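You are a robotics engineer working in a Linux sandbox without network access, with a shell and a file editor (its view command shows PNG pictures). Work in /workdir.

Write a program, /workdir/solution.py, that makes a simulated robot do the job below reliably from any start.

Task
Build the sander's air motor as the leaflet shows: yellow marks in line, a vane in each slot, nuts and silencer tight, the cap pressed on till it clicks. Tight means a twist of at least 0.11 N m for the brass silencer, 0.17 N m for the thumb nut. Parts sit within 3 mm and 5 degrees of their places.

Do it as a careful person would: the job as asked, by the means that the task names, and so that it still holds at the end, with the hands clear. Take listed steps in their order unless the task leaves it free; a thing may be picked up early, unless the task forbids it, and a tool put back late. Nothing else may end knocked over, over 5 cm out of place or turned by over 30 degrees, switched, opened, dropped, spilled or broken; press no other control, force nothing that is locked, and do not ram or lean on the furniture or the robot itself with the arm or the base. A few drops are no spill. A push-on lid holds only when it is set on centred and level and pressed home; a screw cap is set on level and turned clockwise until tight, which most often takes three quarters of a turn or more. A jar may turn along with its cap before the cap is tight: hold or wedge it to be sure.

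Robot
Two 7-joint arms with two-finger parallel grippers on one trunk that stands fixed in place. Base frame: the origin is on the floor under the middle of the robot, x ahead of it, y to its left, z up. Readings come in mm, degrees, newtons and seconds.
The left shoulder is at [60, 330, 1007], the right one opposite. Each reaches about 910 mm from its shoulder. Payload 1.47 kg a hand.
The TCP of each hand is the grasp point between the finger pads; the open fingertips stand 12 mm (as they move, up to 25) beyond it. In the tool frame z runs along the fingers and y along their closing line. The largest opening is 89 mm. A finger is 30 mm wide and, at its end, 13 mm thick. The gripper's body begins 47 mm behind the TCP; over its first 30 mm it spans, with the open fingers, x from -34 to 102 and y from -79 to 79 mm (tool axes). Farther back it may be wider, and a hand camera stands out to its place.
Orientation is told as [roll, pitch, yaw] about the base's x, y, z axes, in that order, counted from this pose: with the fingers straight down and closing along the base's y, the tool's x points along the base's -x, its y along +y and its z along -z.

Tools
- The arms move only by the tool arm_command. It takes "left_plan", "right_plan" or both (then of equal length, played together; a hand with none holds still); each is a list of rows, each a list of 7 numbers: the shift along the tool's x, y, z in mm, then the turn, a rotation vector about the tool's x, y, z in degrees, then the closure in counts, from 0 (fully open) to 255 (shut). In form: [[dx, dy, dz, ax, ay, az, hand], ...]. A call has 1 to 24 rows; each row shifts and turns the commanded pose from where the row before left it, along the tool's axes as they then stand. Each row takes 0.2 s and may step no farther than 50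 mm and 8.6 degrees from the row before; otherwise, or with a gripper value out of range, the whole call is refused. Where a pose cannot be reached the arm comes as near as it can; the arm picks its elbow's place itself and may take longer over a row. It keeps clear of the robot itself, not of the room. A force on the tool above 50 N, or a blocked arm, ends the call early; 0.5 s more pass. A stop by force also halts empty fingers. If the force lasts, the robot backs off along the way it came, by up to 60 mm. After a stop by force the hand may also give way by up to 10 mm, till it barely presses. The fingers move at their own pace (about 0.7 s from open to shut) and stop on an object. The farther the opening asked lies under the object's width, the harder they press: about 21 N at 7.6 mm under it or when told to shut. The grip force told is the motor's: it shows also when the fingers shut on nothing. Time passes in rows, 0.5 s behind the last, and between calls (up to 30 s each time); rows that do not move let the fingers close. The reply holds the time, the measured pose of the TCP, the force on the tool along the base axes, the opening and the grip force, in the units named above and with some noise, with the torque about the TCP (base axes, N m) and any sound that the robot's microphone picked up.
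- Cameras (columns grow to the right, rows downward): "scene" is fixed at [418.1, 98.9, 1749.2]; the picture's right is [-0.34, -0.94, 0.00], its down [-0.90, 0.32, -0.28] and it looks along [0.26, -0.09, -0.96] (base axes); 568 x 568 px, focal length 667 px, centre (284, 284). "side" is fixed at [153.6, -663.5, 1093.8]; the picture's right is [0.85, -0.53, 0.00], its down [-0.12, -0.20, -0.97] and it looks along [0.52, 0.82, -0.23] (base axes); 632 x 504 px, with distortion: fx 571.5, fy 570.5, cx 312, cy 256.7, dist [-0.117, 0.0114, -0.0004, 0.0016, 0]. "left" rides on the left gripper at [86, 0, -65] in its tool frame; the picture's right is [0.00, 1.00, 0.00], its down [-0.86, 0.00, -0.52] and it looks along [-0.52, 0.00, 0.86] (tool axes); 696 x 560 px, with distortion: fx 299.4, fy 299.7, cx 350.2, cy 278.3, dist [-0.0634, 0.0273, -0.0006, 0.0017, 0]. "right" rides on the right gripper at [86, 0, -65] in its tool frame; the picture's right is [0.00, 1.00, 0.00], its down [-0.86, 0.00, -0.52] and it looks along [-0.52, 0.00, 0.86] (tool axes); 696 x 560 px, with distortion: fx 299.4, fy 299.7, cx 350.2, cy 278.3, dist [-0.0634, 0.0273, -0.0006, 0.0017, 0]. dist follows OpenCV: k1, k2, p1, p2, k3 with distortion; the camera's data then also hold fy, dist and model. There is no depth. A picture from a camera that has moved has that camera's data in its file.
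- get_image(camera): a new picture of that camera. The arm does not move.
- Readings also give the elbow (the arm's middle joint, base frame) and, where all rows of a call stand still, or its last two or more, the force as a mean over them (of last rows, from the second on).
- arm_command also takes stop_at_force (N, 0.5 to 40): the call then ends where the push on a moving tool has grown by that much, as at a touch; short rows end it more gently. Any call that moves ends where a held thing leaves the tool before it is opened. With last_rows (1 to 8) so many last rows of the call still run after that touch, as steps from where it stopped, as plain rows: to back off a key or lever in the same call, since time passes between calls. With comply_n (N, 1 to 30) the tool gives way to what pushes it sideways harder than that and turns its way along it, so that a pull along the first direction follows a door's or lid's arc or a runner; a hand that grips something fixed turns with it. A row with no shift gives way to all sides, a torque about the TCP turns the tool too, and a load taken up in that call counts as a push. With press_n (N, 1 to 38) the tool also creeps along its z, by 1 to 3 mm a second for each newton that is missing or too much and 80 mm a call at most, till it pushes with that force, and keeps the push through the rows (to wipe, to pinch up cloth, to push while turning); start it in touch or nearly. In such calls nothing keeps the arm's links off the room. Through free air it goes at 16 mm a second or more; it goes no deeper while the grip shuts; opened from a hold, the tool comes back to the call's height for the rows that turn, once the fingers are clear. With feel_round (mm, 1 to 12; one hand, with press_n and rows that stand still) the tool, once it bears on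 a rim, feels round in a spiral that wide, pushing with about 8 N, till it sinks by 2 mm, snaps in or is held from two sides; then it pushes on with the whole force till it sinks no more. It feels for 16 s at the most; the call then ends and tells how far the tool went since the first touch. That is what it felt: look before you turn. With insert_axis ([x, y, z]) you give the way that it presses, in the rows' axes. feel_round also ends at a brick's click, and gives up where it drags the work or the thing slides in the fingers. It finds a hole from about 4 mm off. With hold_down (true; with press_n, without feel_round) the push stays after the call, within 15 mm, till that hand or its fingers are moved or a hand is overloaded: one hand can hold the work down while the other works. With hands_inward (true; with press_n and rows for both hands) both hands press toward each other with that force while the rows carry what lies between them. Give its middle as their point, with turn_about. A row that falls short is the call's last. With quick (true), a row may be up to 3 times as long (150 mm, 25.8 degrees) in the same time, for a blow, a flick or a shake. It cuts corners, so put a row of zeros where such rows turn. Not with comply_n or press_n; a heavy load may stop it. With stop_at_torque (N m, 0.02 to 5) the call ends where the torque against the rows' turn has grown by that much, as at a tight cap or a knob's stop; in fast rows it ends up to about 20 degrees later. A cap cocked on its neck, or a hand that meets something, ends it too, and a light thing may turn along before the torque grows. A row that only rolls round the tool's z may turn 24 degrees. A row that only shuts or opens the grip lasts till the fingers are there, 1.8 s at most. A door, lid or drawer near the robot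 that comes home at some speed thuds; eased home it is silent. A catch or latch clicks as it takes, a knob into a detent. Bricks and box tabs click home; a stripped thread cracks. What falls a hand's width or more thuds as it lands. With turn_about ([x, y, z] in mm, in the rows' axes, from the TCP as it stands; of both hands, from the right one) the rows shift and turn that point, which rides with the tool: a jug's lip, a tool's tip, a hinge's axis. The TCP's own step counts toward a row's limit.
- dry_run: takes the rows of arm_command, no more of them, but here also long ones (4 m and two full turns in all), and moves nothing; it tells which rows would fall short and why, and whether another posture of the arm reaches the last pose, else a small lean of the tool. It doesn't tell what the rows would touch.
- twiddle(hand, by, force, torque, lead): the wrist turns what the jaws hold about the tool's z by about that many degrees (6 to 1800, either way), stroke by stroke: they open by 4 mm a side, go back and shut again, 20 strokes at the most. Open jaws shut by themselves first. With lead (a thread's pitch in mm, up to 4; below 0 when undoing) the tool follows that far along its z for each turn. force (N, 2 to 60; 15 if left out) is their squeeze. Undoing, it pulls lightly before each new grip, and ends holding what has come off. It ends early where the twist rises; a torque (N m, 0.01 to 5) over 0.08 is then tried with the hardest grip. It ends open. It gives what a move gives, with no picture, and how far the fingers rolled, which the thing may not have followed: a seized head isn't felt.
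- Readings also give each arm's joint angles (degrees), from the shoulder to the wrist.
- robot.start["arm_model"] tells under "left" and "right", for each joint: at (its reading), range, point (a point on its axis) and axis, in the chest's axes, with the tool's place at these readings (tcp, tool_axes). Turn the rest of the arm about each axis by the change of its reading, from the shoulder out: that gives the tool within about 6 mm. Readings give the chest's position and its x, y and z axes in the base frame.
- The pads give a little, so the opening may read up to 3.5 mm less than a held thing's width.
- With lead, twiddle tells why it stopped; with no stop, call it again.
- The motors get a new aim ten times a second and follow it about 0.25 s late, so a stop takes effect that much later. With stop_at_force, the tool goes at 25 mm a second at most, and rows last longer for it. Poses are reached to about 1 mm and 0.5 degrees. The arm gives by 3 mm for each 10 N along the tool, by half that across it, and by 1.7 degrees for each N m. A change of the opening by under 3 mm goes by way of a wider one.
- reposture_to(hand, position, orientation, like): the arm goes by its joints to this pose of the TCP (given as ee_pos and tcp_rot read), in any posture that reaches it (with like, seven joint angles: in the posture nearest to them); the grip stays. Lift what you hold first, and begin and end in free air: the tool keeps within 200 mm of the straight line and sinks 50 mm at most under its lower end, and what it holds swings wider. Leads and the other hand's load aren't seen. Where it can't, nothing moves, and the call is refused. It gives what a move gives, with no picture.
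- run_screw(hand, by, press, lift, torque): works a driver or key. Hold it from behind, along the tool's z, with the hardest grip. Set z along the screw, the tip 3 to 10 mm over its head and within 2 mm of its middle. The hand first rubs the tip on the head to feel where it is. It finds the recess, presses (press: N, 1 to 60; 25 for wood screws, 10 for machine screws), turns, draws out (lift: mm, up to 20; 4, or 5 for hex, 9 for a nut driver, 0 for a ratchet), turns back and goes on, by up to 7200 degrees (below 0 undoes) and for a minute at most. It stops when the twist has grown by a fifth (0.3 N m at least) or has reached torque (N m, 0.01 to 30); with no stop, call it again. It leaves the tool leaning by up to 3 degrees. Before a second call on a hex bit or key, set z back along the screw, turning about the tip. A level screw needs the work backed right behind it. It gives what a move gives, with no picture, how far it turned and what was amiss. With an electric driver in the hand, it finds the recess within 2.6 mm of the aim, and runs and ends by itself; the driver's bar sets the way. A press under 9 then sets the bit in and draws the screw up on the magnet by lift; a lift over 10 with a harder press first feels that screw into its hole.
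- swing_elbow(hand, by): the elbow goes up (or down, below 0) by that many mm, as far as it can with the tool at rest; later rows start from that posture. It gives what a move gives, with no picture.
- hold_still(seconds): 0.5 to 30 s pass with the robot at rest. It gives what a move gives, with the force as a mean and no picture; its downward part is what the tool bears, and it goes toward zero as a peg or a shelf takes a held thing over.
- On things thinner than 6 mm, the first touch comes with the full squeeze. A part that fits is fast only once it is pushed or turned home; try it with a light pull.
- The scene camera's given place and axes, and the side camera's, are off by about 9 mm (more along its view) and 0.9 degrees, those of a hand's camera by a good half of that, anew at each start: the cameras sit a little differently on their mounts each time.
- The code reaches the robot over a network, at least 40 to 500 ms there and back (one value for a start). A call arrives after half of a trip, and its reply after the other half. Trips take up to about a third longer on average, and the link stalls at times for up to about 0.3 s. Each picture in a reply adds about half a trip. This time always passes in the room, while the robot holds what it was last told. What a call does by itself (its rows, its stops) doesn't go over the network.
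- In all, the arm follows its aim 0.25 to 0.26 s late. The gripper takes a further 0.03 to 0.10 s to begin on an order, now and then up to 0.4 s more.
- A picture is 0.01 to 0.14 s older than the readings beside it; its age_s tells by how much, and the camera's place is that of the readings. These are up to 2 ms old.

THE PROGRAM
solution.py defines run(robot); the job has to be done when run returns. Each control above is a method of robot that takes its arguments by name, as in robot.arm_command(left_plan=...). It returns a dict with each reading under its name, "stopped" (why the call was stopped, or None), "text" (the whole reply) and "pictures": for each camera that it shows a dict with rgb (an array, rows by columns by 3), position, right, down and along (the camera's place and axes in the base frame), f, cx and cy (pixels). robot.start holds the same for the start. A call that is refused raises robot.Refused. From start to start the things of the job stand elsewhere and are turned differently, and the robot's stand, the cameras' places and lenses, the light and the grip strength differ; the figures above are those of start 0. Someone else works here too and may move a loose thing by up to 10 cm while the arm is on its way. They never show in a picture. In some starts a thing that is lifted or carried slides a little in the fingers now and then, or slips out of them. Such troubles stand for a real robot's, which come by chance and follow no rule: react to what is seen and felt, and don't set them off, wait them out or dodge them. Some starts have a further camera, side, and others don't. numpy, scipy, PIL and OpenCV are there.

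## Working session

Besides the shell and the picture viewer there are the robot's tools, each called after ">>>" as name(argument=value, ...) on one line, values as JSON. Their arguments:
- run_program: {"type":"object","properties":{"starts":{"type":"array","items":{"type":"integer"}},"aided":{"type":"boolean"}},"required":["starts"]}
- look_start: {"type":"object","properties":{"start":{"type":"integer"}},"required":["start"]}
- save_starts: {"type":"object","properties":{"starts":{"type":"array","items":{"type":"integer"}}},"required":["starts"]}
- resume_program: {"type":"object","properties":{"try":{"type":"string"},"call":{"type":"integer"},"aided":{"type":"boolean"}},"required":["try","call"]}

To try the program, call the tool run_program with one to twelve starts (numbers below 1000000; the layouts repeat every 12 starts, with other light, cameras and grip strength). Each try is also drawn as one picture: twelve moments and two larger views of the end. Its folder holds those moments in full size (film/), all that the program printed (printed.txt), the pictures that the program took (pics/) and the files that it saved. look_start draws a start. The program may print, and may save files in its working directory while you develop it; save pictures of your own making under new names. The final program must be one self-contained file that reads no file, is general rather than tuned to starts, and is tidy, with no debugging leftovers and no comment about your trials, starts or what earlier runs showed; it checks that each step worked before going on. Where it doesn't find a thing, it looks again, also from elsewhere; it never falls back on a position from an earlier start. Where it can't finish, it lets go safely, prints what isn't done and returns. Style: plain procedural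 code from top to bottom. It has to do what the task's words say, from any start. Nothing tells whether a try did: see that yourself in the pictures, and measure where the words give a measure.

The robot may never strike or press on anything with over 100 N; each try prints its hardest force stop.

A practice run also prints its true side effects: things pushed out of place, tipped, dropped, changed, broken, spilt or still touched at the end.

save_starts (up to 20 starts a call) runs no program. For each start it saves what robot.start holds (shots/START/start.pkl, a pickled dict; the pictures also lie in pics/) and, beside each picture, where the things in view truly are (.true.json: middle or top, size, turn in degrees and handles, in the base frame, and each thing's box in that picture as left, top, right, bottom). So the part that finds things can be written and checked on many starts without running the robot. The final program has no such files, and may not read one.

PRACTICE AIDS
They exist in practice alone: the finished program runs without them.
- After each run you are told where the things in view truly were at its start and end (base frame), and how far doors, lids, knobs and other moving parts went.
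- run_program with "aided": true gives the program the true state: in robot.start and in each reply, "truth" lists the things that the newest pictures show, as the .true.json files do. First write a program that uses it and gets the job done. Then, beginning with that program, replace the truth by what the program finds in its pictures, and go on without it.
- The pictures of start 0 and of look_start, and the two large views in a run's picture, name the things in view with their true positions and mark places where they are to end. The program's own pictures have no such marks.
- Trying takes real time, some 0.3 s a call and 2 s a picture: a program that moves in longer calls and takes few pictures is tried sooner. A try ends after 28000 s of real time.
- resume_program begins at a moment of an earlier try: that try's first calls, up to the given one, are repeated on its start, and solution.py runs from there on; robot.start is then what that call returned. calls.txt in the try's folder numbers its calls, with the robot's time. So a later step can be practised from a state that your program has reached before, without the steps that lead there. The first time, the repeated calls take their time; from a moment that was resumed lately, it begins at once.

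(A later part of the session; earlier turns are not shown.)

```bash
cd /workdir; cat src/c_fit.py src/d_move.py
```

```text
# ---------------------------------------------------------------- measuring things by their edges

# An edge sample is a row of twelve numbers: its place, its direction, the way out of the
# thing, and the colour weights that are higher inside than outside (zeros: any contrast).
DARK, BRIGHT, ANY = (-0.33, -0.33, -0.33), (0.33, 0.33, 0.33), (0, 0, 0)
RED, NOT_RED, BRASS = (1, -0.7, -0.3), (-1, 0.7, 0.3), (0.9, 0.1, -1)
BLUE, NOT_GREEN = (-0.4, -0.6, 1), (1.2, -1.4, 0.5)


def samples(places, along, out, colour):
    return np.hstack([np.broadcast_to(part, np.shape(places)) for part in (places, along, out, colour)])


def rim(points, normals, z, colour, eye=None, low=None):
    """A level edge. With an eye, the side facing it is left out or, with low, drawn at that height."""
    edges = samples(np.c_[points, np.full(len(points), z)], np.c_[normals[:, ::-1] * (-1, 1), 0 * points[:, 0]],
                    np.c_[normals, 0 * points[:, 0]], colour)
    if eye is None:
        return edges
    facing = ((eye[:2] - points) * normals).sum(1) > 0
    if low is None:
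        return edges[~facing]
    edges[facing, 2] = low
    return edges


def ring(radius, z, colour, centre=(0, 0), count=32, eye=None, low=None):
    return rim(circle(radius, centre, count), circle(1, count=count), z, colour, eye, low)


def oblong(half, z, colour, centre=(0, 0), corner=0.0, counts=(4, 4), eye=None, low=None):
    points, normals = [], []
    for axis in (0, 1):
        for sign in (1, -1):
            normal = sign * np.eye(2)[axis]
            for s in np.linspace(-1, 1, counts[axis]):
                points.append(normal * half + abs(normal[::-1]) * s * (half[1 - axis] - corner) + centre)
                normals.append(normal)
    return rim(np.array(points), np.array(normals), z, colour, eye, low)


def flanks(bottom, top, colour, eye, count=7):
    """The two outlines of a cone between two (radius, height) pairs."""
    slope = (top[0] - bottom[0]) / (top[1] - bottom[1])
    cosine = (bottom[0] + slope * (eye[2] - bottom[1])) / np.linalg.norm(eye[:2])
    edges = [np.zeros((0, 12))]
    for sign in (1, -1) if abs(cosine) < 0.55 else ():
        angle = np.arctan2(eye[1], eye[0]) + sign * np.arccos(cosine)
        out = np.array([np.cos(angle), np.sin(angle), 0])
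        a, b = (out * radius + (0, 0, z) for radius, z in (bottom, top))
        edges.append(samples(np.linspace(a, b, count), (b - a) / np.linalg.norm(b - a), out, colour))
    return np.vstack(edges)


def moved(frame, edges):
    turn = frame[:3, :3].T
    return np.hstack([carry(frame, edges[:, :3]), edges[:, 3:6] @ turn, edges[:, 6:9] @ turn, edges[:, 9:]])


def sight_at(edges, eye, z):
    """Where the lines of sight to edge samples cross the height z."""
    share = (z - edges[:, 2:3]) / (eye[2] - edges[:, 2:3])
    return edges[:, :2] + (eye[:2] - edges[:, :2]) * share


def outline(kind, eye):
    """The edges of a thing that show from an eye, both in the thing's frame."""
    if kind == "housing":
        base = [oblong((49.35, 107.2), -28.0, BRIGHT, (0, -26), 8, (20, 10), eye, -29.9)]
        base += [ring(2.0, -23.9, DARK, (x, y - 26), 8) for x in (-40.9, 40.9) for y in (-99, 99)]
        base = np.vstack(base)
        base = base[(abs(sight_at(base, eye, 0) - (0, -26)) > (35.5, 87.5)).any(1)]
        parts = [base, oblong((33.8, 85.8), -0.7, DARK, (0, -26), 12, (24, 12), eye),
                 ring(6.2, -0.5, DARK, (0, PORT_Y), 12),
                 oblong((2.2, 4.2), 0, BRASS, (-32, 0), 1, (4, 2), eye)]
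    elif kind == "bearing":
        parts = [ring(13.05, 9.9, RED, count=40), ring(9.05, 9.9, NOT_RED)]
    elif kind in ("rotor", "slots"):
        slot = oblong((6.3, 2.3), 53.3, DARK, (13.65, 0), 1.3, (2, 5))[2:]
        slots = np.vstack([moved(upright((0, 0, 0), 72 * k), slot) for k in range(5)])
        shaft = [np.linalg.norm(sight_at(slots, eye, z), axis=1) for z in (57, 62, 68)]
        parts = [slots[np.min(shaft, 0) > 7]]
        if kind == "rotor":
            parts += [ring(19.95, 53.2, ANY, eye=eye, low=22.3), flanks((19.95, 26), (19.95, 50), ANY, eye)]
        else:
            parts.append(ring(19.95, 53.2, BRIGHT, count=40)[np.arange(40) % 8 > 0])
    elif kind == "cylinder":
        parts = [rim(*flange(), 31.8, BLUE, eye, 1.0), ring(24.1, 31.9, DARK, (2.7, 0)),
                 oblong((2.9, 4.05), 32.1, BRASS, (-25.3, 0), 1, (3, 3), eye)]
        parts += [ring(4.2, 31.9, DARK, (0, y), 12) for y in STUD_Y]
    elif kind == "plate":
        parts = [rim(*flange(), 10.0, ANY, eye, 0.8), ring(16.7, 14.0, DARK, count=24, eye=eye)]
        parts += [ring(3.2, 10.0, DARK, (0, y), 12) for y in STUD_Y]
    elif kind == "nut":
        parts = [ring(12.0, 17.5, BRASS, eye=eye, low=7.0), ring(3.65, 18.0, DARK, count=12),
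                 flanks((12.2, 8), (12.2, 16), BRASS, eye, 5)]
    elif kind == "cap":
        parts = [ring(22.3, 12.8, RED, count=48, eye=eye, low=1.2), flanks((22.4, 2), (22.4, 11), RED, eye, 4)]
    elif kind == "silencer":
        foot = ring(11.1, 7.5, BRASS, count=24)
        parts = [ring(6.5, 40.6, BRASS, count=20, eye=eye), flanks((8.7, 27), (6.7, 39), BRASS, eye),
                 foot[((eye - foot[:, :3]) * foot[:, 6:9]).sum(1) > 0], flanks((11.3, 9), (11.3, 16), BRASS, eye, 4)]
    else:
        corners = np.array([(5.8, 1.6), (-5.8, 1.6), (-5.8, -1.6), (5.8, -1.6)])
        across = np.array([eye[1], -eye[0]]) / np.linalg.norm(eye[:2])
        parts = [oblong((5.8, 1.6), 31.2, RED, (0, 0), 0.7, (2, 6), eye)]
        for sign in (1, -1):
            corner = corners[(corners @ across * sign).argmax()]
            parts.append(samples(np.linspace([*corner, 14], [*corner, 29], 8), (0, 0, 1), [*across * sign, 0], RED))
    return np.vstack(parts)


def fingertip(opening):
    """How far the fingertips stand beyond the TCP."""
    return np.interp(opening, (0, 8, 19, 33, 47, 61, 75, 89), (24.5, 24.7, 25.3, 24.8, 23.4, 21.0, 17.0, 12.4))


def in_sight(view, points):
    """Which points lie in a view's picture and are not hidden by that hand."""
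    places = pixels(view, points)
    shown = ((places > 5) & (places < np.array(view["image"].shape[1::-1]) - 6)).all(1)
    if "tool" in view:
        to_tool = inverse(view["tool"])
        eye, local = carry(to_tool, view["eye"][:3, 3]), carry(to_tool, points)
        x, y, z = np.moveaxis(eye + (local - eye) * np.linspace(0.3, 1, 30)[:, None, None], -1, 0)
        fingers = (abs(x) < 16) & (abs(abs(y) - view["opening"] / 2 - 9) < 10) & (z < fingertip(view["opening"]) + 1)
        shown &= ~(fingers | (abs(x) < 36) & (z < -45)).any(0)
    return shown


def seen_edges(view, kind, frame):
    """A thing's visible edges in its own frame, with their places and outward normals in the picture."""
    edges = outline(kind, carry(inverse(frame), view["eye"][:3, 3]))
    edges = edges[in_sight(view, carry(frame, edges[:, :3]))]
    at = moved(frame, edges)
    places = pixels(view, at[:, :3])
    normals = (pixels(view, at[:, :3] + 0.05 * at[:, 3:6]) - places)[:, ::-1] * (1, -1)
    normals *= np.sign((normals * (pixels(view, at[:, :3] + 0.05 * at[:, 6:9]) - places)).sum(1))[:, None]
    return edges, places, normals / (np.linalg.norm(normals, axis=1)[:, None] + 1e-12)


def contrast(inside, outside, weights):
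    """The step in colour across edge samples, as a share of the brightness there."""
    step = inside - outside
    size = np.where(weights.any(-1), (step * weights).sum(-1), 0.45 * np.linalg.norm(step, axis=-1))
    return size / (np.maximum(inside, outside).mean(-1) + 40)


def search(view, kind, frame, guesses):
    """Of several poses near a frame, the one whose edges show best."""
    edges, _, normals = seen_edges(view, kind, frame)
    if len(edges) < 8:
        return frame
    soft = dict(view, image=cv2.GaussianBlur(view["image"], (0, 0), 1.0))
    guesses = np.array(guesses)
    places = pixels(view, edges[:, :3] @ guesses[:, :3, :3].transpose(0, 2, 1) + guesses[:, None, :3, 3])
    steps = contrast(colours(soft, places - 1.8 * normals), colours(soft, places + 1.8 * normals), edges[:, 9:])
    return guesses[np.tanh(steps / 0.15).sum(1).argmax()]


def match_edges(view, kind, frame, reach):
    """For each visible edge sample, the best edge within reach pixels across it."""
    edges, places, normals = seen_edges(view, kind, frame)
    if not len(edges):
        return edges[:, :3], places, normals, np.zeros(0, bool)
    offsets = np.arange(-reach - 1, reach + 1.01, 0.25)
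    line = places[:, None] + offsets[:, None] * normals[:, None]
    sideways = (normals[:, ::-1] * (1, -1))[:, None]
    profile = sum(colours(view, line + s * sideways, cv2.INTER_CUBIC) for s in (-1, 0, 1)) / 3
    level = profile.mean((1, 2))[:, None] + 40
    steps = profile[:, :-6] - profile[:, 6:]
    weights = edges[:, None, 9:]
    steps = np.where(weights.any(-1), (steps * weights).sum(-1), 0.45 * np.linalg.norm(steps, axis=-1)) / level
    offsets = offsets[3:-3]
    best = np.clip((steps * np.exp(-0.5 * (offsets / reach) ** 2)).argmax(1), 1, len(offsets) - 2)
    every = np.arange(len(best))
    for _ in range(4):
        best = np.clip(best + np.argmax([steps[every, best + k] for k in (-1, 0, 1)], 0) - 1, 1, len(offsets) - 2)
    before, peak, after = (steps[every, best + k] for k in (-1, 0, 1))
    shift = offsets[best] + 0.25 * np.clip((before - after) / (2 * (before - 2 * peak + after) - 1e-9), -1, 1)
    return edges[:, :3], places + normals * shift[:, None], normals, (peak >= np.maximum(before, after)) & (peak > 0.02)


def misfit(view, frame, matches):
    points, places, normals, good = matches
    return ((pixels(view, carry(frame, points)) - places) * normals).sum(1)[good]


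def robust_step(errors_at, values, spread, scale):
    """One outlier-proof Gauss-Newton step; the values are held toward zero by their spread."""
    errors = errors_at(values)
    slopes = np.transpose([(errors_at(values + 1e-3 * unit) - errors) * 1e3 for unit in np.eye(len(values))])
    pull = 1 / np.asarray(spread, float) ** 2
    step = np.zeros(len(values))
    for _ in range(8):
        weighted = slopes.T / (1 + ((errors + slopes @ step) / scale) ** 2)
        step = -np.linalg.solve(weighted @ slopes + np.diag(pull), weighted @ errors + pull * values)
    return values + step


def fit(view, kind, frame, spread, about=None, start=None, reaches=(5, 3, 2, 1.5)):
    """Refines a thing's pose on its edges. Spread tells how far it may shift along and turn about
    the axes of `about`. Gives the pose and the share of its edges that were found there."""
    about = frame if about is None else about
    rest = inverse(about) @ frame
    change = np.eye(4) if start is None else inverse(about) @ start @ inverse(rest)
    values = np.r_[change[:3, 3], turn_of(change)]

    def placed(v):
        return about @ pose(v[:3], v[3:]) @ rest

    for reach in reaches:
        matches = match_edges(view, kind, placed(values), reach)
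        if matches[3].sum() < 8:
            return frame, 0.0
        values = robust_step(lambda v: misfit(view, placed(v), matches), values, spread, max(0.4, reach / 4))
    return placed(values), (abs(misfit(view, placed(values), matches)) < 0.8).sum() / len(matches[3])


def shifts(frame, reach, step, yaws=(0,)):
    """Poses round a frame in the level plane."""
    spun = [frame @ upright((0, 0, 0), yaw) for yaw in yaws]
    grid = np.arange(-reach, reach + step / 2, step)
    guesses = np.repeat(np.array(spun)[None], len(grid) ** 2, 0)
    guesses[..., :2, 3] += np.array([(x, y) for x in grid for y in grid])[:, None]
    return guesses.reshape(-1, 4, 4)


# ---------------------------------------------------------------- the arms

ARM_LENGTH = 640.0  # from shoulder to wrist, a little short of stretched


def command(name, **arguments):
    reply = getattr(state["robot"], name)(**arguments)
    if "time" in reply:
        state["reading"] = reply
    return reply


def tool(hand):
    """The measured pose of a hand."""
    result = pose(state["reading"][hand + "_ee_pos"])
    result[:3, :3] = Rotation.from_euler("xyz", state["reading"][hand + "_tcp_rot"], degrees=True).as_matrix()
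    return result @ FINGERS_DOWN


def opening(hand):
    return state["reading"][hand + "_grip_width"]


def force(hand):
    return np.array(state["reading"][hand + "_contact_force"], float)


def wrist_offset(hand, frame):
    """From the last joint to the shoulder, in the tool's axes."""
    return (state["shoulder"][hand] - frame[:3, 3]) @ frame[:3, :3] + (0, 0, 247)


def stretch(hand, frame):
    """The distance from shoulder to wrist that a pose needs."""
    x, y, z = wrist_offset(hand, frame)
    return np.hypot(np.hypot(x, y) - 76, z)


def roll(hand, frame):
    """About how far the last joint stands from its lower end at a pose, from 0 to 360."""
    x, y, _ = wrist_offset(hand, frame)
    return SIDE[hand] * np.degrees(np.arctan2(y, x)) % 360


def bearing_of(hand, frame):
    x, y = frame[:2, 3] - state["shoulder"][hand][:2]
    return np.degrees(np.arctan2(y, x))


def within_reach(hand, frame):
    """The pose, drawn toward the shoulder as far as the arm needs."""
    frame = frame.copy()
    way = state["shoulder"][hand][:2] - frame[:2, 3]
    for _ in range(100):
        if stretch(hand, frame) <= ARM_LENGTH + 4:
            break
        frame[:2, 3] += 2 * way / np.linalg.norm(way)
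    return frame


def hand_pose(place, yaw, lean=(0, 0, 0)):
    return pose(place, lean) @ upright((0, 0, 0), yaw) @ FINGERS_DOWN


def yaw_and_lean(frame):
    level = frame @ FINGERS_DOWN
    yaw = yaw_of(level)
    return yaw, turn_of(level @ upright((0, 0, 0), -yaw))


def line(hand, start, goal, step, turns=0):
    """Poses from start to goal, no farther apart than a row may be."""
    (yaw, lean), (end_yaw, end_lean) = yaw_and_lean(start), yaw_and_lean(goal)
    swing = wrap(end_yaw - yaw) + 360 * turns
    angle = np.hypot(swing, np.linalg.norm(end_lean - lean))
    count = int(np.ceil(max(np.linalg.norm(goal[:3, 3] - start[:3, 3]) / step, angle / 7.8, 1e-6)))
    return [within_reach(hand, hand_pose(start[:3, 3] + s * (goal[:3, 3] - start[:3, 3]), yaw + s * swing,
                                         lean + s * (end_lean - lean))) for s in np.arange(1, count + 1) / count]


def resume_aim(hand):
    """Takes up the commanded pose anew, from the measured one and the arm's give."""
    frame = tool(hand)
    push = force(hand) @ frame[:3, :3]
    state["aim"][hand] = frame @ pose(-push * (0.15, 0.15, 0.3) * (np.linalg.norm(push) > 2.5))


def follow(hand, poses, **options):
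    """Plays poses as rows. Tells why that was stopped, or None."""
    for first in range(0, len(poses), 24):
        rows = []
        for frame in poses[first:first + 24]:
            step = inverse(state["aim"][hand]) @ frame
            rows.append([*map(float, step[:3, 3]), *map(float, turn_of(step)), state["closure"][hand]])
            state["aim"][hand] = frame
        stopped = command("arm_command", **{hand + "_plan": rows}, **options)["stopped"]
        if stopped or "press_n" in options:
            resume_aim(hand)
            return stopped
    if np.linalg.norm(force(hand)) < 2.5:
        miss = inverse(state["aim"][hand]) @ tool(hand)
        share = 1.0 if np.linalg.norm(miss[:3, 3]) > 4 or np.linalg.norm(turn_of(miss)) > 2 else 0.2
        state["aim"][hand] = state["aim"][hand] @ pose(share * miss[:3, 3], share * turn_of(miss))
    return None


def move(hand, goal, step=20.0, **options):
    """A straight move that turns the hand the short way."""
    return follow(hand, line(hand, state["aim"][hand], goal, step), **options)


def descend(hand, goal, step, limit):
    """A move straight down that ends at a touch. Tells whether it did."""
    stopped = move(hand, goal, step, stop_at_force=limit)
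    if stopped and gap(tool(hand), goal) < 2:
        state["aim"][hand] = raised(goal, state["aim"][hand][2, 3] - goal[2, 3])
    return bool(stopped)


def lift(hand, height):
    move(hand, raised(state["aim"][hand], height), 10)


def ask_opening(hand, width):
    """Sets the opening that the fingers go to during the next rows."""
    state["closure"][hand] = int(np.clip(round((88.9 - width) / 0.35), 0, 255))


def set_fingers(hand, width):
    """Opens or shuts the fingers to a width, and waits for them."""
    ask_opening(hand, width)
    follow(hand, [state["aim"][hand]])


def hand_points(width):
    """Points on the fingers, the gripper's body and its camera, in the tool's frame."""
    tip, half = fingertip(width), width / 2
    levels = [(tip - back, 15, half, half + 13 + back / 6) for back in (0, 4, 8, 12, 16, 24, 32)]
    levels += [(tip - 50, 17, half, half + 30), (-47, 34, 0, half + 36), (-77, 34, 0, 79)]
    points = [(x, sign * y, z) for z, wide, inner, outer in levels for x in np.linspace(-wide, wide, 5)
              for y in np.linspace(inner, outer, 3) for sign in (1, -1)]
    points += [(x, y, z) for x in (50, 70, 86, 104) for y in (-22, 0, 22) for z in (-47, -80)]
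    return np.array(points)


def travel(hand, goal, width=None):
    """Goes up, across above everything on the bench, and down to a pose."""
    if width is not None:
        ask_opening(hand, width)
    points = hand_points(20)
    if hand in state["held"]:
        points = np.vstack([points, state["held"][hand][1][:3, 3]])
    goal = within_reach(hand, goal)
    for _ in range(3):
        start = state["aim"][hand]
        swing = (SIDE[hand] * (roll(hand, goal) - 180 - state["reading"][hand + "_joint angles"][6])
                 + wrap(bearing_of(hand, goal) - bearing_of(hand, start)))
        turns = round((swing - wrap(yaw_and_lean(goal)[0] - yaw_and_lean(start)[0])) / 360)
        ends = []
        for frame in (start, goal):
            lowest = carry(frame, points)[:, 2].min()
            ends.append(within_reach(hand, raised(frame, max(0, state["bench"] + 122 - lowest))))
        poses = line(hand, start, ends[0], 22) + line(hand, *ends, 40, turns) + line(hand, ends[1], goal, 22)
        stopped = follow(hand, poses)
        miss = inverse(goal) @ tool(hand)
        if np.linalg.norm(miss[:3, 3]) < 5 and np.linalg.norm(turn_of(miss)) < 2.5 or stopped:
            return stopped
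        resume_aim(hand)
    return "the arm fell short"


def park(hand):
    """Takes a hand out of the other one's way and out of the overhead camera's."""
    goal = hand_pose((400, SIDE[hand] * 470, 1000), SIDE[hand] * 120)
    if gap(state["aim"][hand], goal) > 20:
        travel(hand, goal)


# ---------------------------------------------------------------- the cameras

def make_view(camera, picture):
    view = dict(picture, eye=camera_pose(picture), image=picture["rgb"] * state["gains"][camera])
    if camera in HANDS:
        view["tool"] = view["eye"] @ inverse(state["told mount"][camera])
        view["opening"] = opening(camera)
    view["eye"] = view["eye"] @ state["mount error"][camera]
    return view


def look(camera):
    return make_view(camera, command("get_image", camera=camera)["pictures"][camera])


def begin(robot):
    start = robot.start
    state.update(robot=robot, reading=start, bench=BENCH_Z, gains={}, housing={}, things={}, taken=set(), held={},
                 closure={hand: 0 for hand in HANDS})
    state["mount error"] = {camera: np.eye(4) for camera in start["pictures"]}
    state["aim"] = {hand: tool(hand) for hand in HANDS}
    state["told mount"] = {hand: inverse(tool(hand)) @ camera_pose(start["pictures"][hand]) for hand in HANDS}
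    state["shoulder"] = {hand: np.add(start["chest position"], start["arm_model"][hand]["point"][0]) for hand in HANDS}
    for camera, picture in start["pictures"].items():
        view = dict(picture, eye=camera_pose(picture), image=picture["rgb"].astype(np.float32))
        state["gains"][camera] = white_balance(view)


def calibrate(hand, guess):
    """Looks at the fixed housing from all sides, to find it and to find how this hand's camera sits."""
    park(OTHER[hand])
    middle = carry(guess, (0, -26, 0))
    ahead = bearing_of(hand, pose(middle))
    views, matches = [], []
    for turned, tilt in ((300, 8), (230, 22), (160, 8), (90, 20), (25, 12)):
        lean = tilt * np.array([np.sin(np.radians(ahead)), -np.cos(np.radians(ahead)), 0])
        goal = hand_pose(middle + (0, 0, 105), ahead + SIDE[hand] * turned, lean)
        goal[:3, 3] -= 25 * goal[:3, 0] + 30 * goal[:3, 2] * (1, 1, 0)
        travel(hand, goal, 89)
        view = look(hand)
        rough = search(view, "housing", guess, shifts(guess, 36, 2.0, (-2, 0, 2)))
        guesses = np.vstack([shifts(raised(rough, z), 12, 1.5) for z in range(-18, 19, 3)])
        found, share = fit(view, "housing", search(view, "housing", rough, guesses), (5, 5, 5, 1, 1, 3), reaches=(7, 5, 3, 2))
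        print("cal", hand, found[:3, 3].round(1), round(share, 2))  # dbg
        if share > 0.5:
            views.append(view)
            matches.append(match_edges(view, "housing", found, 2))
    if len(views) < 3:
        raise Trouble("the housing could not be measured")

    def mounted(view, v):
        return dict(view, eye=view["eye"] @ pose(v[:3], v[3:6]))

    def housing(v):
        return guess @ pose(v[6:9], v[9:])

    def errors(v):
        return np.concatenate([misfit(mounted(view, v), housing(v), m) for view, m in zip(views, matches)])

    values = np.zeros(12)
    for scale in (30, 5, 1, 0.5):
        values = robust_step(errors, values, (10, 10, 10, 1, 1, 1, 30, 30, 10, 0.02, 0.02, 5), scale)
    state["things"]["housing"] = state["housing"][hand] = housing(values)
    guess = raised(housing(values), press((0, -69, 0), hands=[hand])[0])
    values[6:] = 0
    for scale in (2, 0.5, 0.4, 0.4):
        if scale < 0.5:
            matches = [match_edges(mounted(view, values), "housing", housing(values), 2) for view in views]
        values = robust_step(errors, values, (10, 10, 10, 1, 1, 1, 5, 5, 0.01, 0.01, 0.01, 5), scale)
    print("calibrated", hand, values.round(2), housing(values)[:3, 3].round(2), np.median(abs(errors(values))).round(3))  # dbg
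    if np.median(abs(errors(values))) > 0.6:
        raise Trouble(f"the {hand} hand's camera could not be calibrated")
    state["mount error"][hand] = state["mount error"][hand] @ pose(values[:3], values[3:6])
    state["housing"][hand] = upright(housing(values)[:3, 3], yaw_of(housing(values)))
```

```bash
cd /workdir; cat src/e_grasp.py src/f_handle.py
```

```text
# ---------------------------------------------------------------- choosing a grasp

# For each part: its width between the pads, the height on it that the pads reach down to,
# and the lowest that a fingertip's corner may come.
GRIPS = {
    "bearing": (32.0, 4.0, 2.0), "rotor": (40.0, 33.0, 27.0), "cylinder": (58.7, 12.0, 6.0),
    "vane": (3.6, 22.0, 18.0), "plate": (58.7, 2.5, 1.8), "nut": (24.4, 7.5, 3.0),
    "cap": (44.8, 4.0, 2.5), "silencer": (22.5, 10.5, 9.5),
}

# The room that things take: centre, half sizes of a core, rounding round it, and height.
BULK = {
    "bearing": [((0, 0), (0, 0), 16, 10)], "nut": [((0, 0), (0, 0), 12.5, 18)], "cap": [((0, 0), (0, 0), 22.5, 14)],
    "rotor": [((0, 0), (0, 0), 20, 53.5), ((0, 0), (0, 0), 6, 68)],
    "silencer": [((0, 0), (0, 0), 12, 18), ((0, 0), (0, 0), 9, 42)],
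    "vane": [((0, 0), (6, 2), 0, 31)],
    "cylinder": [((0, 0), (0, 0), 29.5, 32), ((0, 0), (0, 22), 20, 32), ((0, 0), (0, 45), 10, 32)],
    "plate": [((0, 0), (0, 0), 29.5, 10), ((0, 0), (0, 22), 20, 10), ((0, 0), (0, 45), 10, 10), ((0, 0), (0, 0), 19.5, 15)],
    "vane block": [((0, 0), (24, 100), 0, 20)], "rotor block": [((0, 0), (32, 60), 0, 32)],
    "housing": [((0, -26), (34, 86), 0, 0), ((0, -26), (49.5, 107.5), 0, -27)]
               + [((0, y), (0, 0), 3, STUD_TOP) for y in STUD_Y]
               + [((x, y - 26), (0, 0), 4.5, -23) for x in (-41, 41) for y in (-99, 99)],
}


def kind_of(name):
    return name.rstrip(" 12345")


def clearance(frames, width, without=()):
    """For each of some hand poses, its least distance from the bench, the things on it and
    the leaflet, which leans back from just behind the farthest parts."""
    frames = np.array(frames).reshape(-1, 4, 4)
    points = hand_points(width) @ frames[:, :3, :3].transpose(0, 2, 1) + frames[:, None, :3, 3]
    height = points[..., 2] - state["bench"]
    leaflet = np.maximum(815, frames[:, :1, 3] + 25 * frames[:, :1, 2] + 40) + 0.65 * height
    least = np.minimum(height + 10, leaflet - points[..., 0]).min(1).clip(None, 30)
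    for name, frame in state["things"].items():
        if name in without or np.linalg.norm(frames[:, :2, 3] - frame[:2, 3], axis=1).min() > 220:
            continue
        local = carry(inverse(frame), points)
        for centre, half, rounding, top in BULK[kind_of(name)]:
            beside = np.linalg.norm(np.maximum(abs(local[..., :2] - centre) - half, 0), axis=-1) - rounding
            least = np.minimum(least, np.maximum(beside, local[..., 2] - top).min(1))
    return least


def grip_pose(kind, yaw, tilt):
    """The hand's pose in a part's frame. The hand leans about the closing line only, so that the
    pads lie flat on the part; the part then sits nearer to the fingertips' lower corner. A vane
    is held by the pads' edge instead, which keeps the fingers off the rotor's shaft."""
    width, reach_down, lowest = GRIPS[kind]
    aside = -9.0 if kind == "vane" else np.clip(0.45 * tilt, -8, 8)
    drop = 15 * abs(np.sin(np.radians(tilt))) - aside * np.sin(np.radians(tilt))
    tip = upright((0, 0, max(reach_down, lowest + drop)), yaw) @ FINGERS_DOWN @ pose(turn=(0, tilt, 0))
    return tip @ pose((aside, 0, -fingertip(width)))


def grips_of(kind):
    """All the ways to hold a part."""
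    yaws = {"vane": (0, 180), "cylinder": (90, 270, 78, 102, 258, 282)}
    yaws["plate"] = yaws["cylinder"]
    tilts = (6,) if kind == "vane" else range(-40, 45, 5)
    return [grip_pose(kind, yaw, tilt) for yaw in yaws.get(kind, range(0, 360, 15)) for tilt in tilts]


def strain(hand, frame):
    """How awkward a pose is for an arm; infinite where it cannot be held or left upward."""
    length = max(stretch(hand, frame), stretch(hand, raised(frame, 20)))
    margin = 180 - abs(roll(hand, frame) - 180)
    if length > ARM_LENGTH or margin < 10:
        return np.inf
    return 0.5 * max(0, length - 622) + 0.3 * max(0, 30 - margin)


def roll_between(hand, a, b):
    return abs(roll(hand, a) - roll(hand, b))


def best_grasp(hand, name, targets):
    """The easiest way to take a part and to put it at one of the targets, as
    (cost, grip, target); the cost is infinite where there is none."""
    kind, part = kind_of(name), state["things"][name]
    width = GRIPS[kind][0]
    options = [(strain(hand, part @ grip) + 0.6 * tilt_of(grip @ FINGERS_DOWN)
                + 0.02 * roll_between(hand, part @ grip, state["aim"][hand]), grip) for grip in grips_of(kind)]
    options = [option for option in options if np.isfinite(option[0])]
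    if options:
        room = clearance([part @ grip for _, grip in options], width + 14, [name])
        options = [(cost + 2 * max(0, 8 - free), grip) for (cost, grip), free in zip(options, room) if free > 1]
    best = (np.inf, None, None)
    for cost, grip in sorted(options, key=lambda option: option[0]):
        if cost >= best[0]:
            break
        frames = np.array(targets) @ grip
        totals = cost + np.array([strain(hand, f) + 0.02 * roll_between(hand, f, part @ grip) for f in frames])
        usable = np.flatnonzero(totals < best[0])
        if len(usable):
            room = np.minimum(*(clearance(frames[usable], width + more, [name]) for more in (0, 8)))
            totals = np.where(room > 0.8, totals[usable] + np.maximum(0, 6 - room), np.inf)
            if totals.min() < best[0]:
                best = (totals.min(), grip, targets[usable[totals.argmin()]])
    return best


# ---------------------------------------------------------------- knowing where things are

LOOSE = {"bearing": 2, "rotor block": 1, "cylinder": 1, "vane block": 1, "plate": 1, "nut": 2, "cap": 1}
STANDS_IN = {"rotor": "rotor block", "silencer": "rotor block", "vane": "vane block"}
GOOD_SCORE = {"bearing": 0.5, "cap": 0.6, "nut": 0.5, "cylinder": 0.45, "plate": 0.68, "housing": 0.65,
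              "vane block": 0.72, "rotor block": 0.72}


def note(name, frame):
    """Records where a thing is, and with a block where the parts in it are."""
    state["things"][name] = frame
    if name == "rotor block":
        contents = {"rotor": pose((0, 26, 10)), "silencer": pose((0, -34, 25))}
    elif name == "vane block":
        contents = {f"vane {k + 1}": pose((0, (2 - k) * VANE_PITCH, 8)) for k in range(5)}
    else:
        contents = {}
    for part, place in contents.items():
        if part not in state["taken"]:
            state["things"][part] = frame @ place


def loose(kind):
    """The names of the parts of a kind that have been found and not yet taken."""
    return [name for name in state["things"] if kind_of(name) == kind and name not in state["taken"]]


def survey(view, kinds):
    """Finds the loose things of some kinds in a view."""
    for kind in kinds:
        names = [f"{kind} {k + 1}" for k in range(LOOSE[kind])] if LOOSE[kind] > 1 else [kind]
        names = [name for name in names if name not in state["taken"]]
        found = [frame for score, frame in spot(view, kind, count=len(names)) if score > GOOD_SCORE[kind]] if names else []
        for name, frame in zip(names, found):
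            if kind == "vane block" and name in state["things"]:
                frame = frame @ upright((0, 0, 0), 180 * (abs(wrap(yaw_of(frame) - yaw_of(state["things"][name]))) > 90))
            note(name, frame)
            show("  survey " + name, frame)  # dbg


def find(kind):
    """Looks the bench over anew: from overhead, and with the hands where that shows no such part."""
    for name in list(state["things"]):
        if kind_of(name) in GRIPS and name not in state["taken"]:
            del state["things"][name]
    for hand in HANDS:
        park(hand)
    survey(look("scene"), LOOSE)
    for x, y in ((560, 230), (560, -200), (720, 200), (720, -170), (600, 20)):
        if loose(kind):
            return
        hand = "left" if y > 0 else "right"
        park(OTHER[hand])
        travel(hand, hand_pose((x, y, state["bench"] + 230), bearing_of(hand, pose((x, y, 0))) + SIDE[hand] * 20), 89)
        survey(look(hand), [STANDS_IN.get(kind, kind)])
    if not loose(kind):
        raise Trouble(f"no {kind} is to be seen")


def measure(view, kind, guess, reach=9.0):
    """A resting part's exact pose near a guess, and the share of its edges seen there."""
    yaws = {"rotor": np.arange(-36, 36, 4), "slots": np.arange(-36, 36, 3), "cylinder": np.arange(-8, 9, 2), "plate": np.arange(-8, 9, 2),
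            "vane": (-4, 0, 4)}.get(kind, (0,))
    rough = search(view, kind, guess, shifts(guess, reach, 1.0, yaws))
    return fit(view, kind, rough, (3, 3, 0.03, 0.01, 0.01, 4 if len(yaws) > 1 else 0.01))


def measure_held(view, kind, held):
    """A held part's pose in the hand near an expected one, and the share of its edges seen there."""
    pads = view["tool"] @ pose((0, 0, fingertip(view["opening"]) - 4))
    expected = view["tool"] @ held
    rest = inverse(pads) @ expected
    guesses = [pads @ pose((x, 0, z), (0, pitch, 0)) @ rest
               for pitch in (-8, 0, 8) for x in np.arange(-6, 7.0) for z in np.arange(-4, 9.0)]
    rough = search(view, kind, expected, guesses)
    found, share = fit(view, kind, expected, (2, 0.5, 1.5, 0.7, 3, 2), pads, rough)
    return inverse(view["tool"]) @ found, share


# ---------------------------------------------------------------- taking and placing

def spun(frame, period=15):
    return [frame @ upright((0, 0, 0), yaw) for yaw in range(0, 360, period)]


def choose_grasp(names, places, hands):
    """The easiest of some parts to take, the hand, its grip, and the place in the housing's frame
    that goes with it. The grip is None where no part can be taken to any place."""
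    housing = state["things"]["housing"]
    plans = {(name, hand): best_grasp(hand, name, [housing @ place for place in places]) for name in names for hand in hands}
    name, hand = min(plans, key=lambda key: plans[key][0])
    _, grip, target = plans[name, hand]
    print("  plan", {k: round(float(p[0]), 1) for k, p in plans.items()}, grip is not None and tilt_of(grip @ FINGERS_DOWN).round())  # dbg
    return name, hand, grip, None if grip is None else inverse(housing) @ target


def holding(hand):
    name, _ = state["held"][hand]
    return abs(opening(hand) - GRIPS[kind_of(name)][0] + 0.5) < 2.8


def sight(hand, name, grip):
    """Goes over a part and measures where it lies. Tells whether it is there."""
    kind = kind_of(name)
    park(OTHER[hand])
    travel(hand, raised(state["things"][name] @ grip, 40), GRIPS[kind][0] + 30)
    part, share = measure(look(hand), kind, state["things"][name])
    show(f"  {name} seen {share:.2f} off {gap(part, state['things'][name]):.1f}", part)  # dbg
    if share > SEEN:
        state["things"][name] = part
    return share > SEEN


def grasp(hand, name, grip):
    """Takes a part that has just been measured and lifts it. Tells whether it is held."""
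    kind, part = kind_of(name), state["things"][name]
    width, goal = GRIPS[kind][0], part @ grip
    if roll_between(hand, goal, state["aim"][hand]) > 25:
        travel(hand, raised(goal, 40))
    ask_opening(hand, width + 14)
    follow(hand, line(hand, state["aim"][hand], raised(goal, 40), 20) + [raised(goal, 30), raised(goal, 22)])
    if descend(hand, goal, 4, 6):
        print("  touched on the way down", tool(hand)[2, 3] - goal[2, 3], force(hand))  # dbg
        lift(hand, 30)
        return False
    set_fingers(hand, 0)
    held = inverse(tool(hand)) @ part
    held[1, 3] = inverse(grip)[1, 3]
    if kind == "vane":
        held[:3, :3] = inverse(grip)[:3, :3]
    state["held"][hand] = (name, held)
    if not holding(hand):
        print("  not held", opening(hand))  # dbg
        del state["held"][hand]
        set_fingers(hand, max(width, opening(hand)) + 14)
        lift(hand, 30)
        return False
    state["taken"].add(name)
    del state["things"][name]
    lift(hand, 30)
    return True


def lost(hand):
    """Tells whether the held part has left the hand, and if so counts it as loose again."""
    if holding(hand) and state["reading"][hand + "_gripper_force"] > 5:
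        return False
    print("  LOST", state["held"][hand][0], opening(hand)); told(state["reading"]); look(hand)  # dbg
    state["taken"].remove(state["held"].pop(hand)[0])
    return True


def fetch(kind, places, entry, hands=HANDS):
    """Takes a part of a kind and brings it over one of the places, higher than its entry height.
    Gives the hand, that place and the hand's view from there."""
    for attempt in range(4):
        if attempt or not loose(kind):
            find(kind)
        name, hand, grip, place = choose_grasp(loose(kind), places, hands)
        if grip is None or not sight(hand, name, grip):
            continue
        _, _, grip, place = choose_grasp([name], places, [hand])
        if grip is None or not grasp(hand, name, grip) or lost(hand):
            continue
        held = state["held"][hand][1]
        travel(hand, raised(state["housing"][hand] @ place @ inverse(held), entry + 7))
        if lost(hand):
            continue
        view = look(hand)
        seen, share = measure_held(view, kind, held)
        show(f"  in hand {share:.2f} w {opening(hand)}", inverse(held) @ seen)  # dbg
        return hand, place, view
    raise Trouble(f"the {kind} could not be taken")


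NUDGES = [(0, 0), (0, 0), (0, 0.7), (0, -0.7), (0.8, 0), (-0.8, 0), (0, 0), (0.7, 1.2), (-0.7, -1.2), (-0.7, 1.2), (0.7, -1.2)]


def lower(hand, seat, entry, end, limit=7.0, rest=0.0):
    """Lowers the held part from above its entry height to its end height or till it rests,
    trying a little aside wherever it lands on an edge."""
    name, held = state["held"][hand]
    height = entry
    for nudge in NUDGES:
        goal = seat @ pose((*nudge, 0)) @ inverse(held)
        move(hand, raised(goal, height + 2.5))
        touched = descend(hand, raised(goal, end), limit / 3, limit)
        height = (tool(hand) @ held)[2, 3] - seat[2, 3]
        show(f"  lower {nudge} {touched} F {force(hand)}", inverse(seat) @ tool(hand) @ held)  # dbg
        if not touched or height < max(end, rest) + 1.5:
            return
    look(hand)  # dbg
    raise Trouble(f"the {kind_of(name)} does not go in")


def feel_in(hand):
    """Feels round with the held part, which rests on something, till it sinks or is held from two sides."""
    down = [float(part) for part in -tool(hand)[2, :3]]
    follow(hand, [state["aim"][hand]] * 3, press_n=8, feel_round=3, insert_axis=down)
    told(state["reading"])  # dbg


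def let_go(hand, seat):
    look(hand)  # dbg
    name, _ = state["held"].pop(hand)
    set_fingers(hand, GRIPS[kind_of(name)][0] + 8)
    lift(hand, 30)
    state["things"][name] = state["things"]["housing"] @ inverse(state["housing"][hand]) @ seat
    return name


def press(place, newtons=0, hands=HANDS):
    """Touches a spot of the housing's frame with shut fingertips, and presses on it if asked.
    Gives the height over that spot at which it was felt in the end, and what was heard."""
    options = []
    for hand in hands:
        start = yaw_and_lean(state["aim"][hand])[0]
        point = carry(state["housing"][hand], place) + (0, 0, fingertip(0))
        frames = [hand_pose(point, yaw) for yaw in start + np.arange(0, 360, 15)]
        options += [(strain(hand, f) + 0.05 * roll_between(hand, f, state["aim"][hand]) + 0.1 * gap(f, state["aim"][hand])
                     + max(0, 6 - free), hand, f) for f, free in zip(frames, clearance(frames, 0))]
    _, hand, goal = min(options, key=lambda option: option[0])
    park(OTHER[hand])
    if gap(goal, state["aim"][hand]) < 15 and roll_between(hand, goal, state["aim"][hand]) < 20:
        set_fingers(hand, 0)
        move(hand, raised(goal, 12))
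    else:
        travel(hand, raised(goal, 12), 0)
    descend(hand, raised(goal, -4), 2, 4)
    print("  touch", hand, tool(hand)[2, 3] - goal[2, 3], force(hand))  # dbg
    heard = state["reading"].get("heard") or ""
    if newtons:
        follow(hand, [state["aim"][hand]] * 10, press_n=newtons)
        heard += state["reading"].get("heard") or ""
        print("  pressed", tool(hand)[2, 3] - goal[2, 3], force(hand), heard)  # dbg
    height = tool(hand)[2, 3] - goal[2, 3]
    move(hand, raised(goal, 35), 10)
    return height, heard


def check_seat(hand, kind, seat):
    """Makes sure by eye that a part sits at its place. Gives its pose."""
    found, share = measure(look(hand), kind, seat, 2)
    show(f"  {kind} seated {share:.2f}", inverse(seat) @ found)  # dbg
    if share < 0.35 or gap(found, seat) > 2.5:
        raise Trouble(f"the {kind} does not sit at its place")
    return found


# ---------------------------------------------------------------- turning things tight

def reach_round(foot, height, width, yaw=None):
    """Sets the open fingers of the better hand upright round a part that stands at a spot of the
    housing's frame, with their tips at a height over its foot. Gives the hand."""
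    goals = {}
    for hand in HANDS:
        point = carry(state["housing"][hand], foot) + (0, 0, height + fingertip(width))
        ahead = bearing_of(hand, pose(point)) - 45 if yaw is None else yaw_of(state["housing"][hand]) + yaw
        goals[hand] = hand_pose(point, ahead)
    hand = min(HANDS, key=lambda h: stretch(h, goals[h]))
    park(OTHER[hand])
    travel(hand, raised(goals[hand], 25), width + 10)
    if descend(hand, goals[hand], 3, 5):
        raise Trouble("the fingers do not get round the part")
    return hand


def stroke(hand, width, angle, pitch):
    """Grips, turns clockwise, opens and turns back. Tells whether the twist rose on the way;
    the hand then stays where that happened."""
    count = int(np.ceil(abs(angle) / 24))
    step = angle / count
    ask_opening(hand, width - 8)
    shut = state["closure"][hand]
    ask_opening(hand, width + 8)
    wide = state["closure"][hand]
    rows = ([[0, 0, 0, 0, 0, 0, shut]] + [[0, 0, pitch * step / 360, 0, 0, step, shut]] * count
            + [[0, 0, 0, 0, 0, 0, wide]] + [[0, 0, 0, 0, 0, -step, wide]] * count)
    stopped = command("arm_command", **{hand + "_plan": rows}, stop_at_torque=0.1)["stopped"]
    if stopped:
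        print("  stroke", stopped)  # dbg
        resume_aim(hand)
    else:
        state["aim"][hand] = raised(state["aim"][hand], -pitch * angle / 360)
    return bool(stopped)


def twist(hand, angle):
    """Rolls the hand clockwise by a small angle and gives the torque that then resists it."""
    rows = [[0, 0, 0, 0, 0, turn, state["closure"][hand]] for turn in (angle, 0, 0)]
    command("arm_command", **{hand + "_plan": rows})
    state["aim"][hand] = state["aim"][hand] @ upright((0, 0, 0), angle)
    return state["reading"][hand + "_wrist_torque"][2]
```

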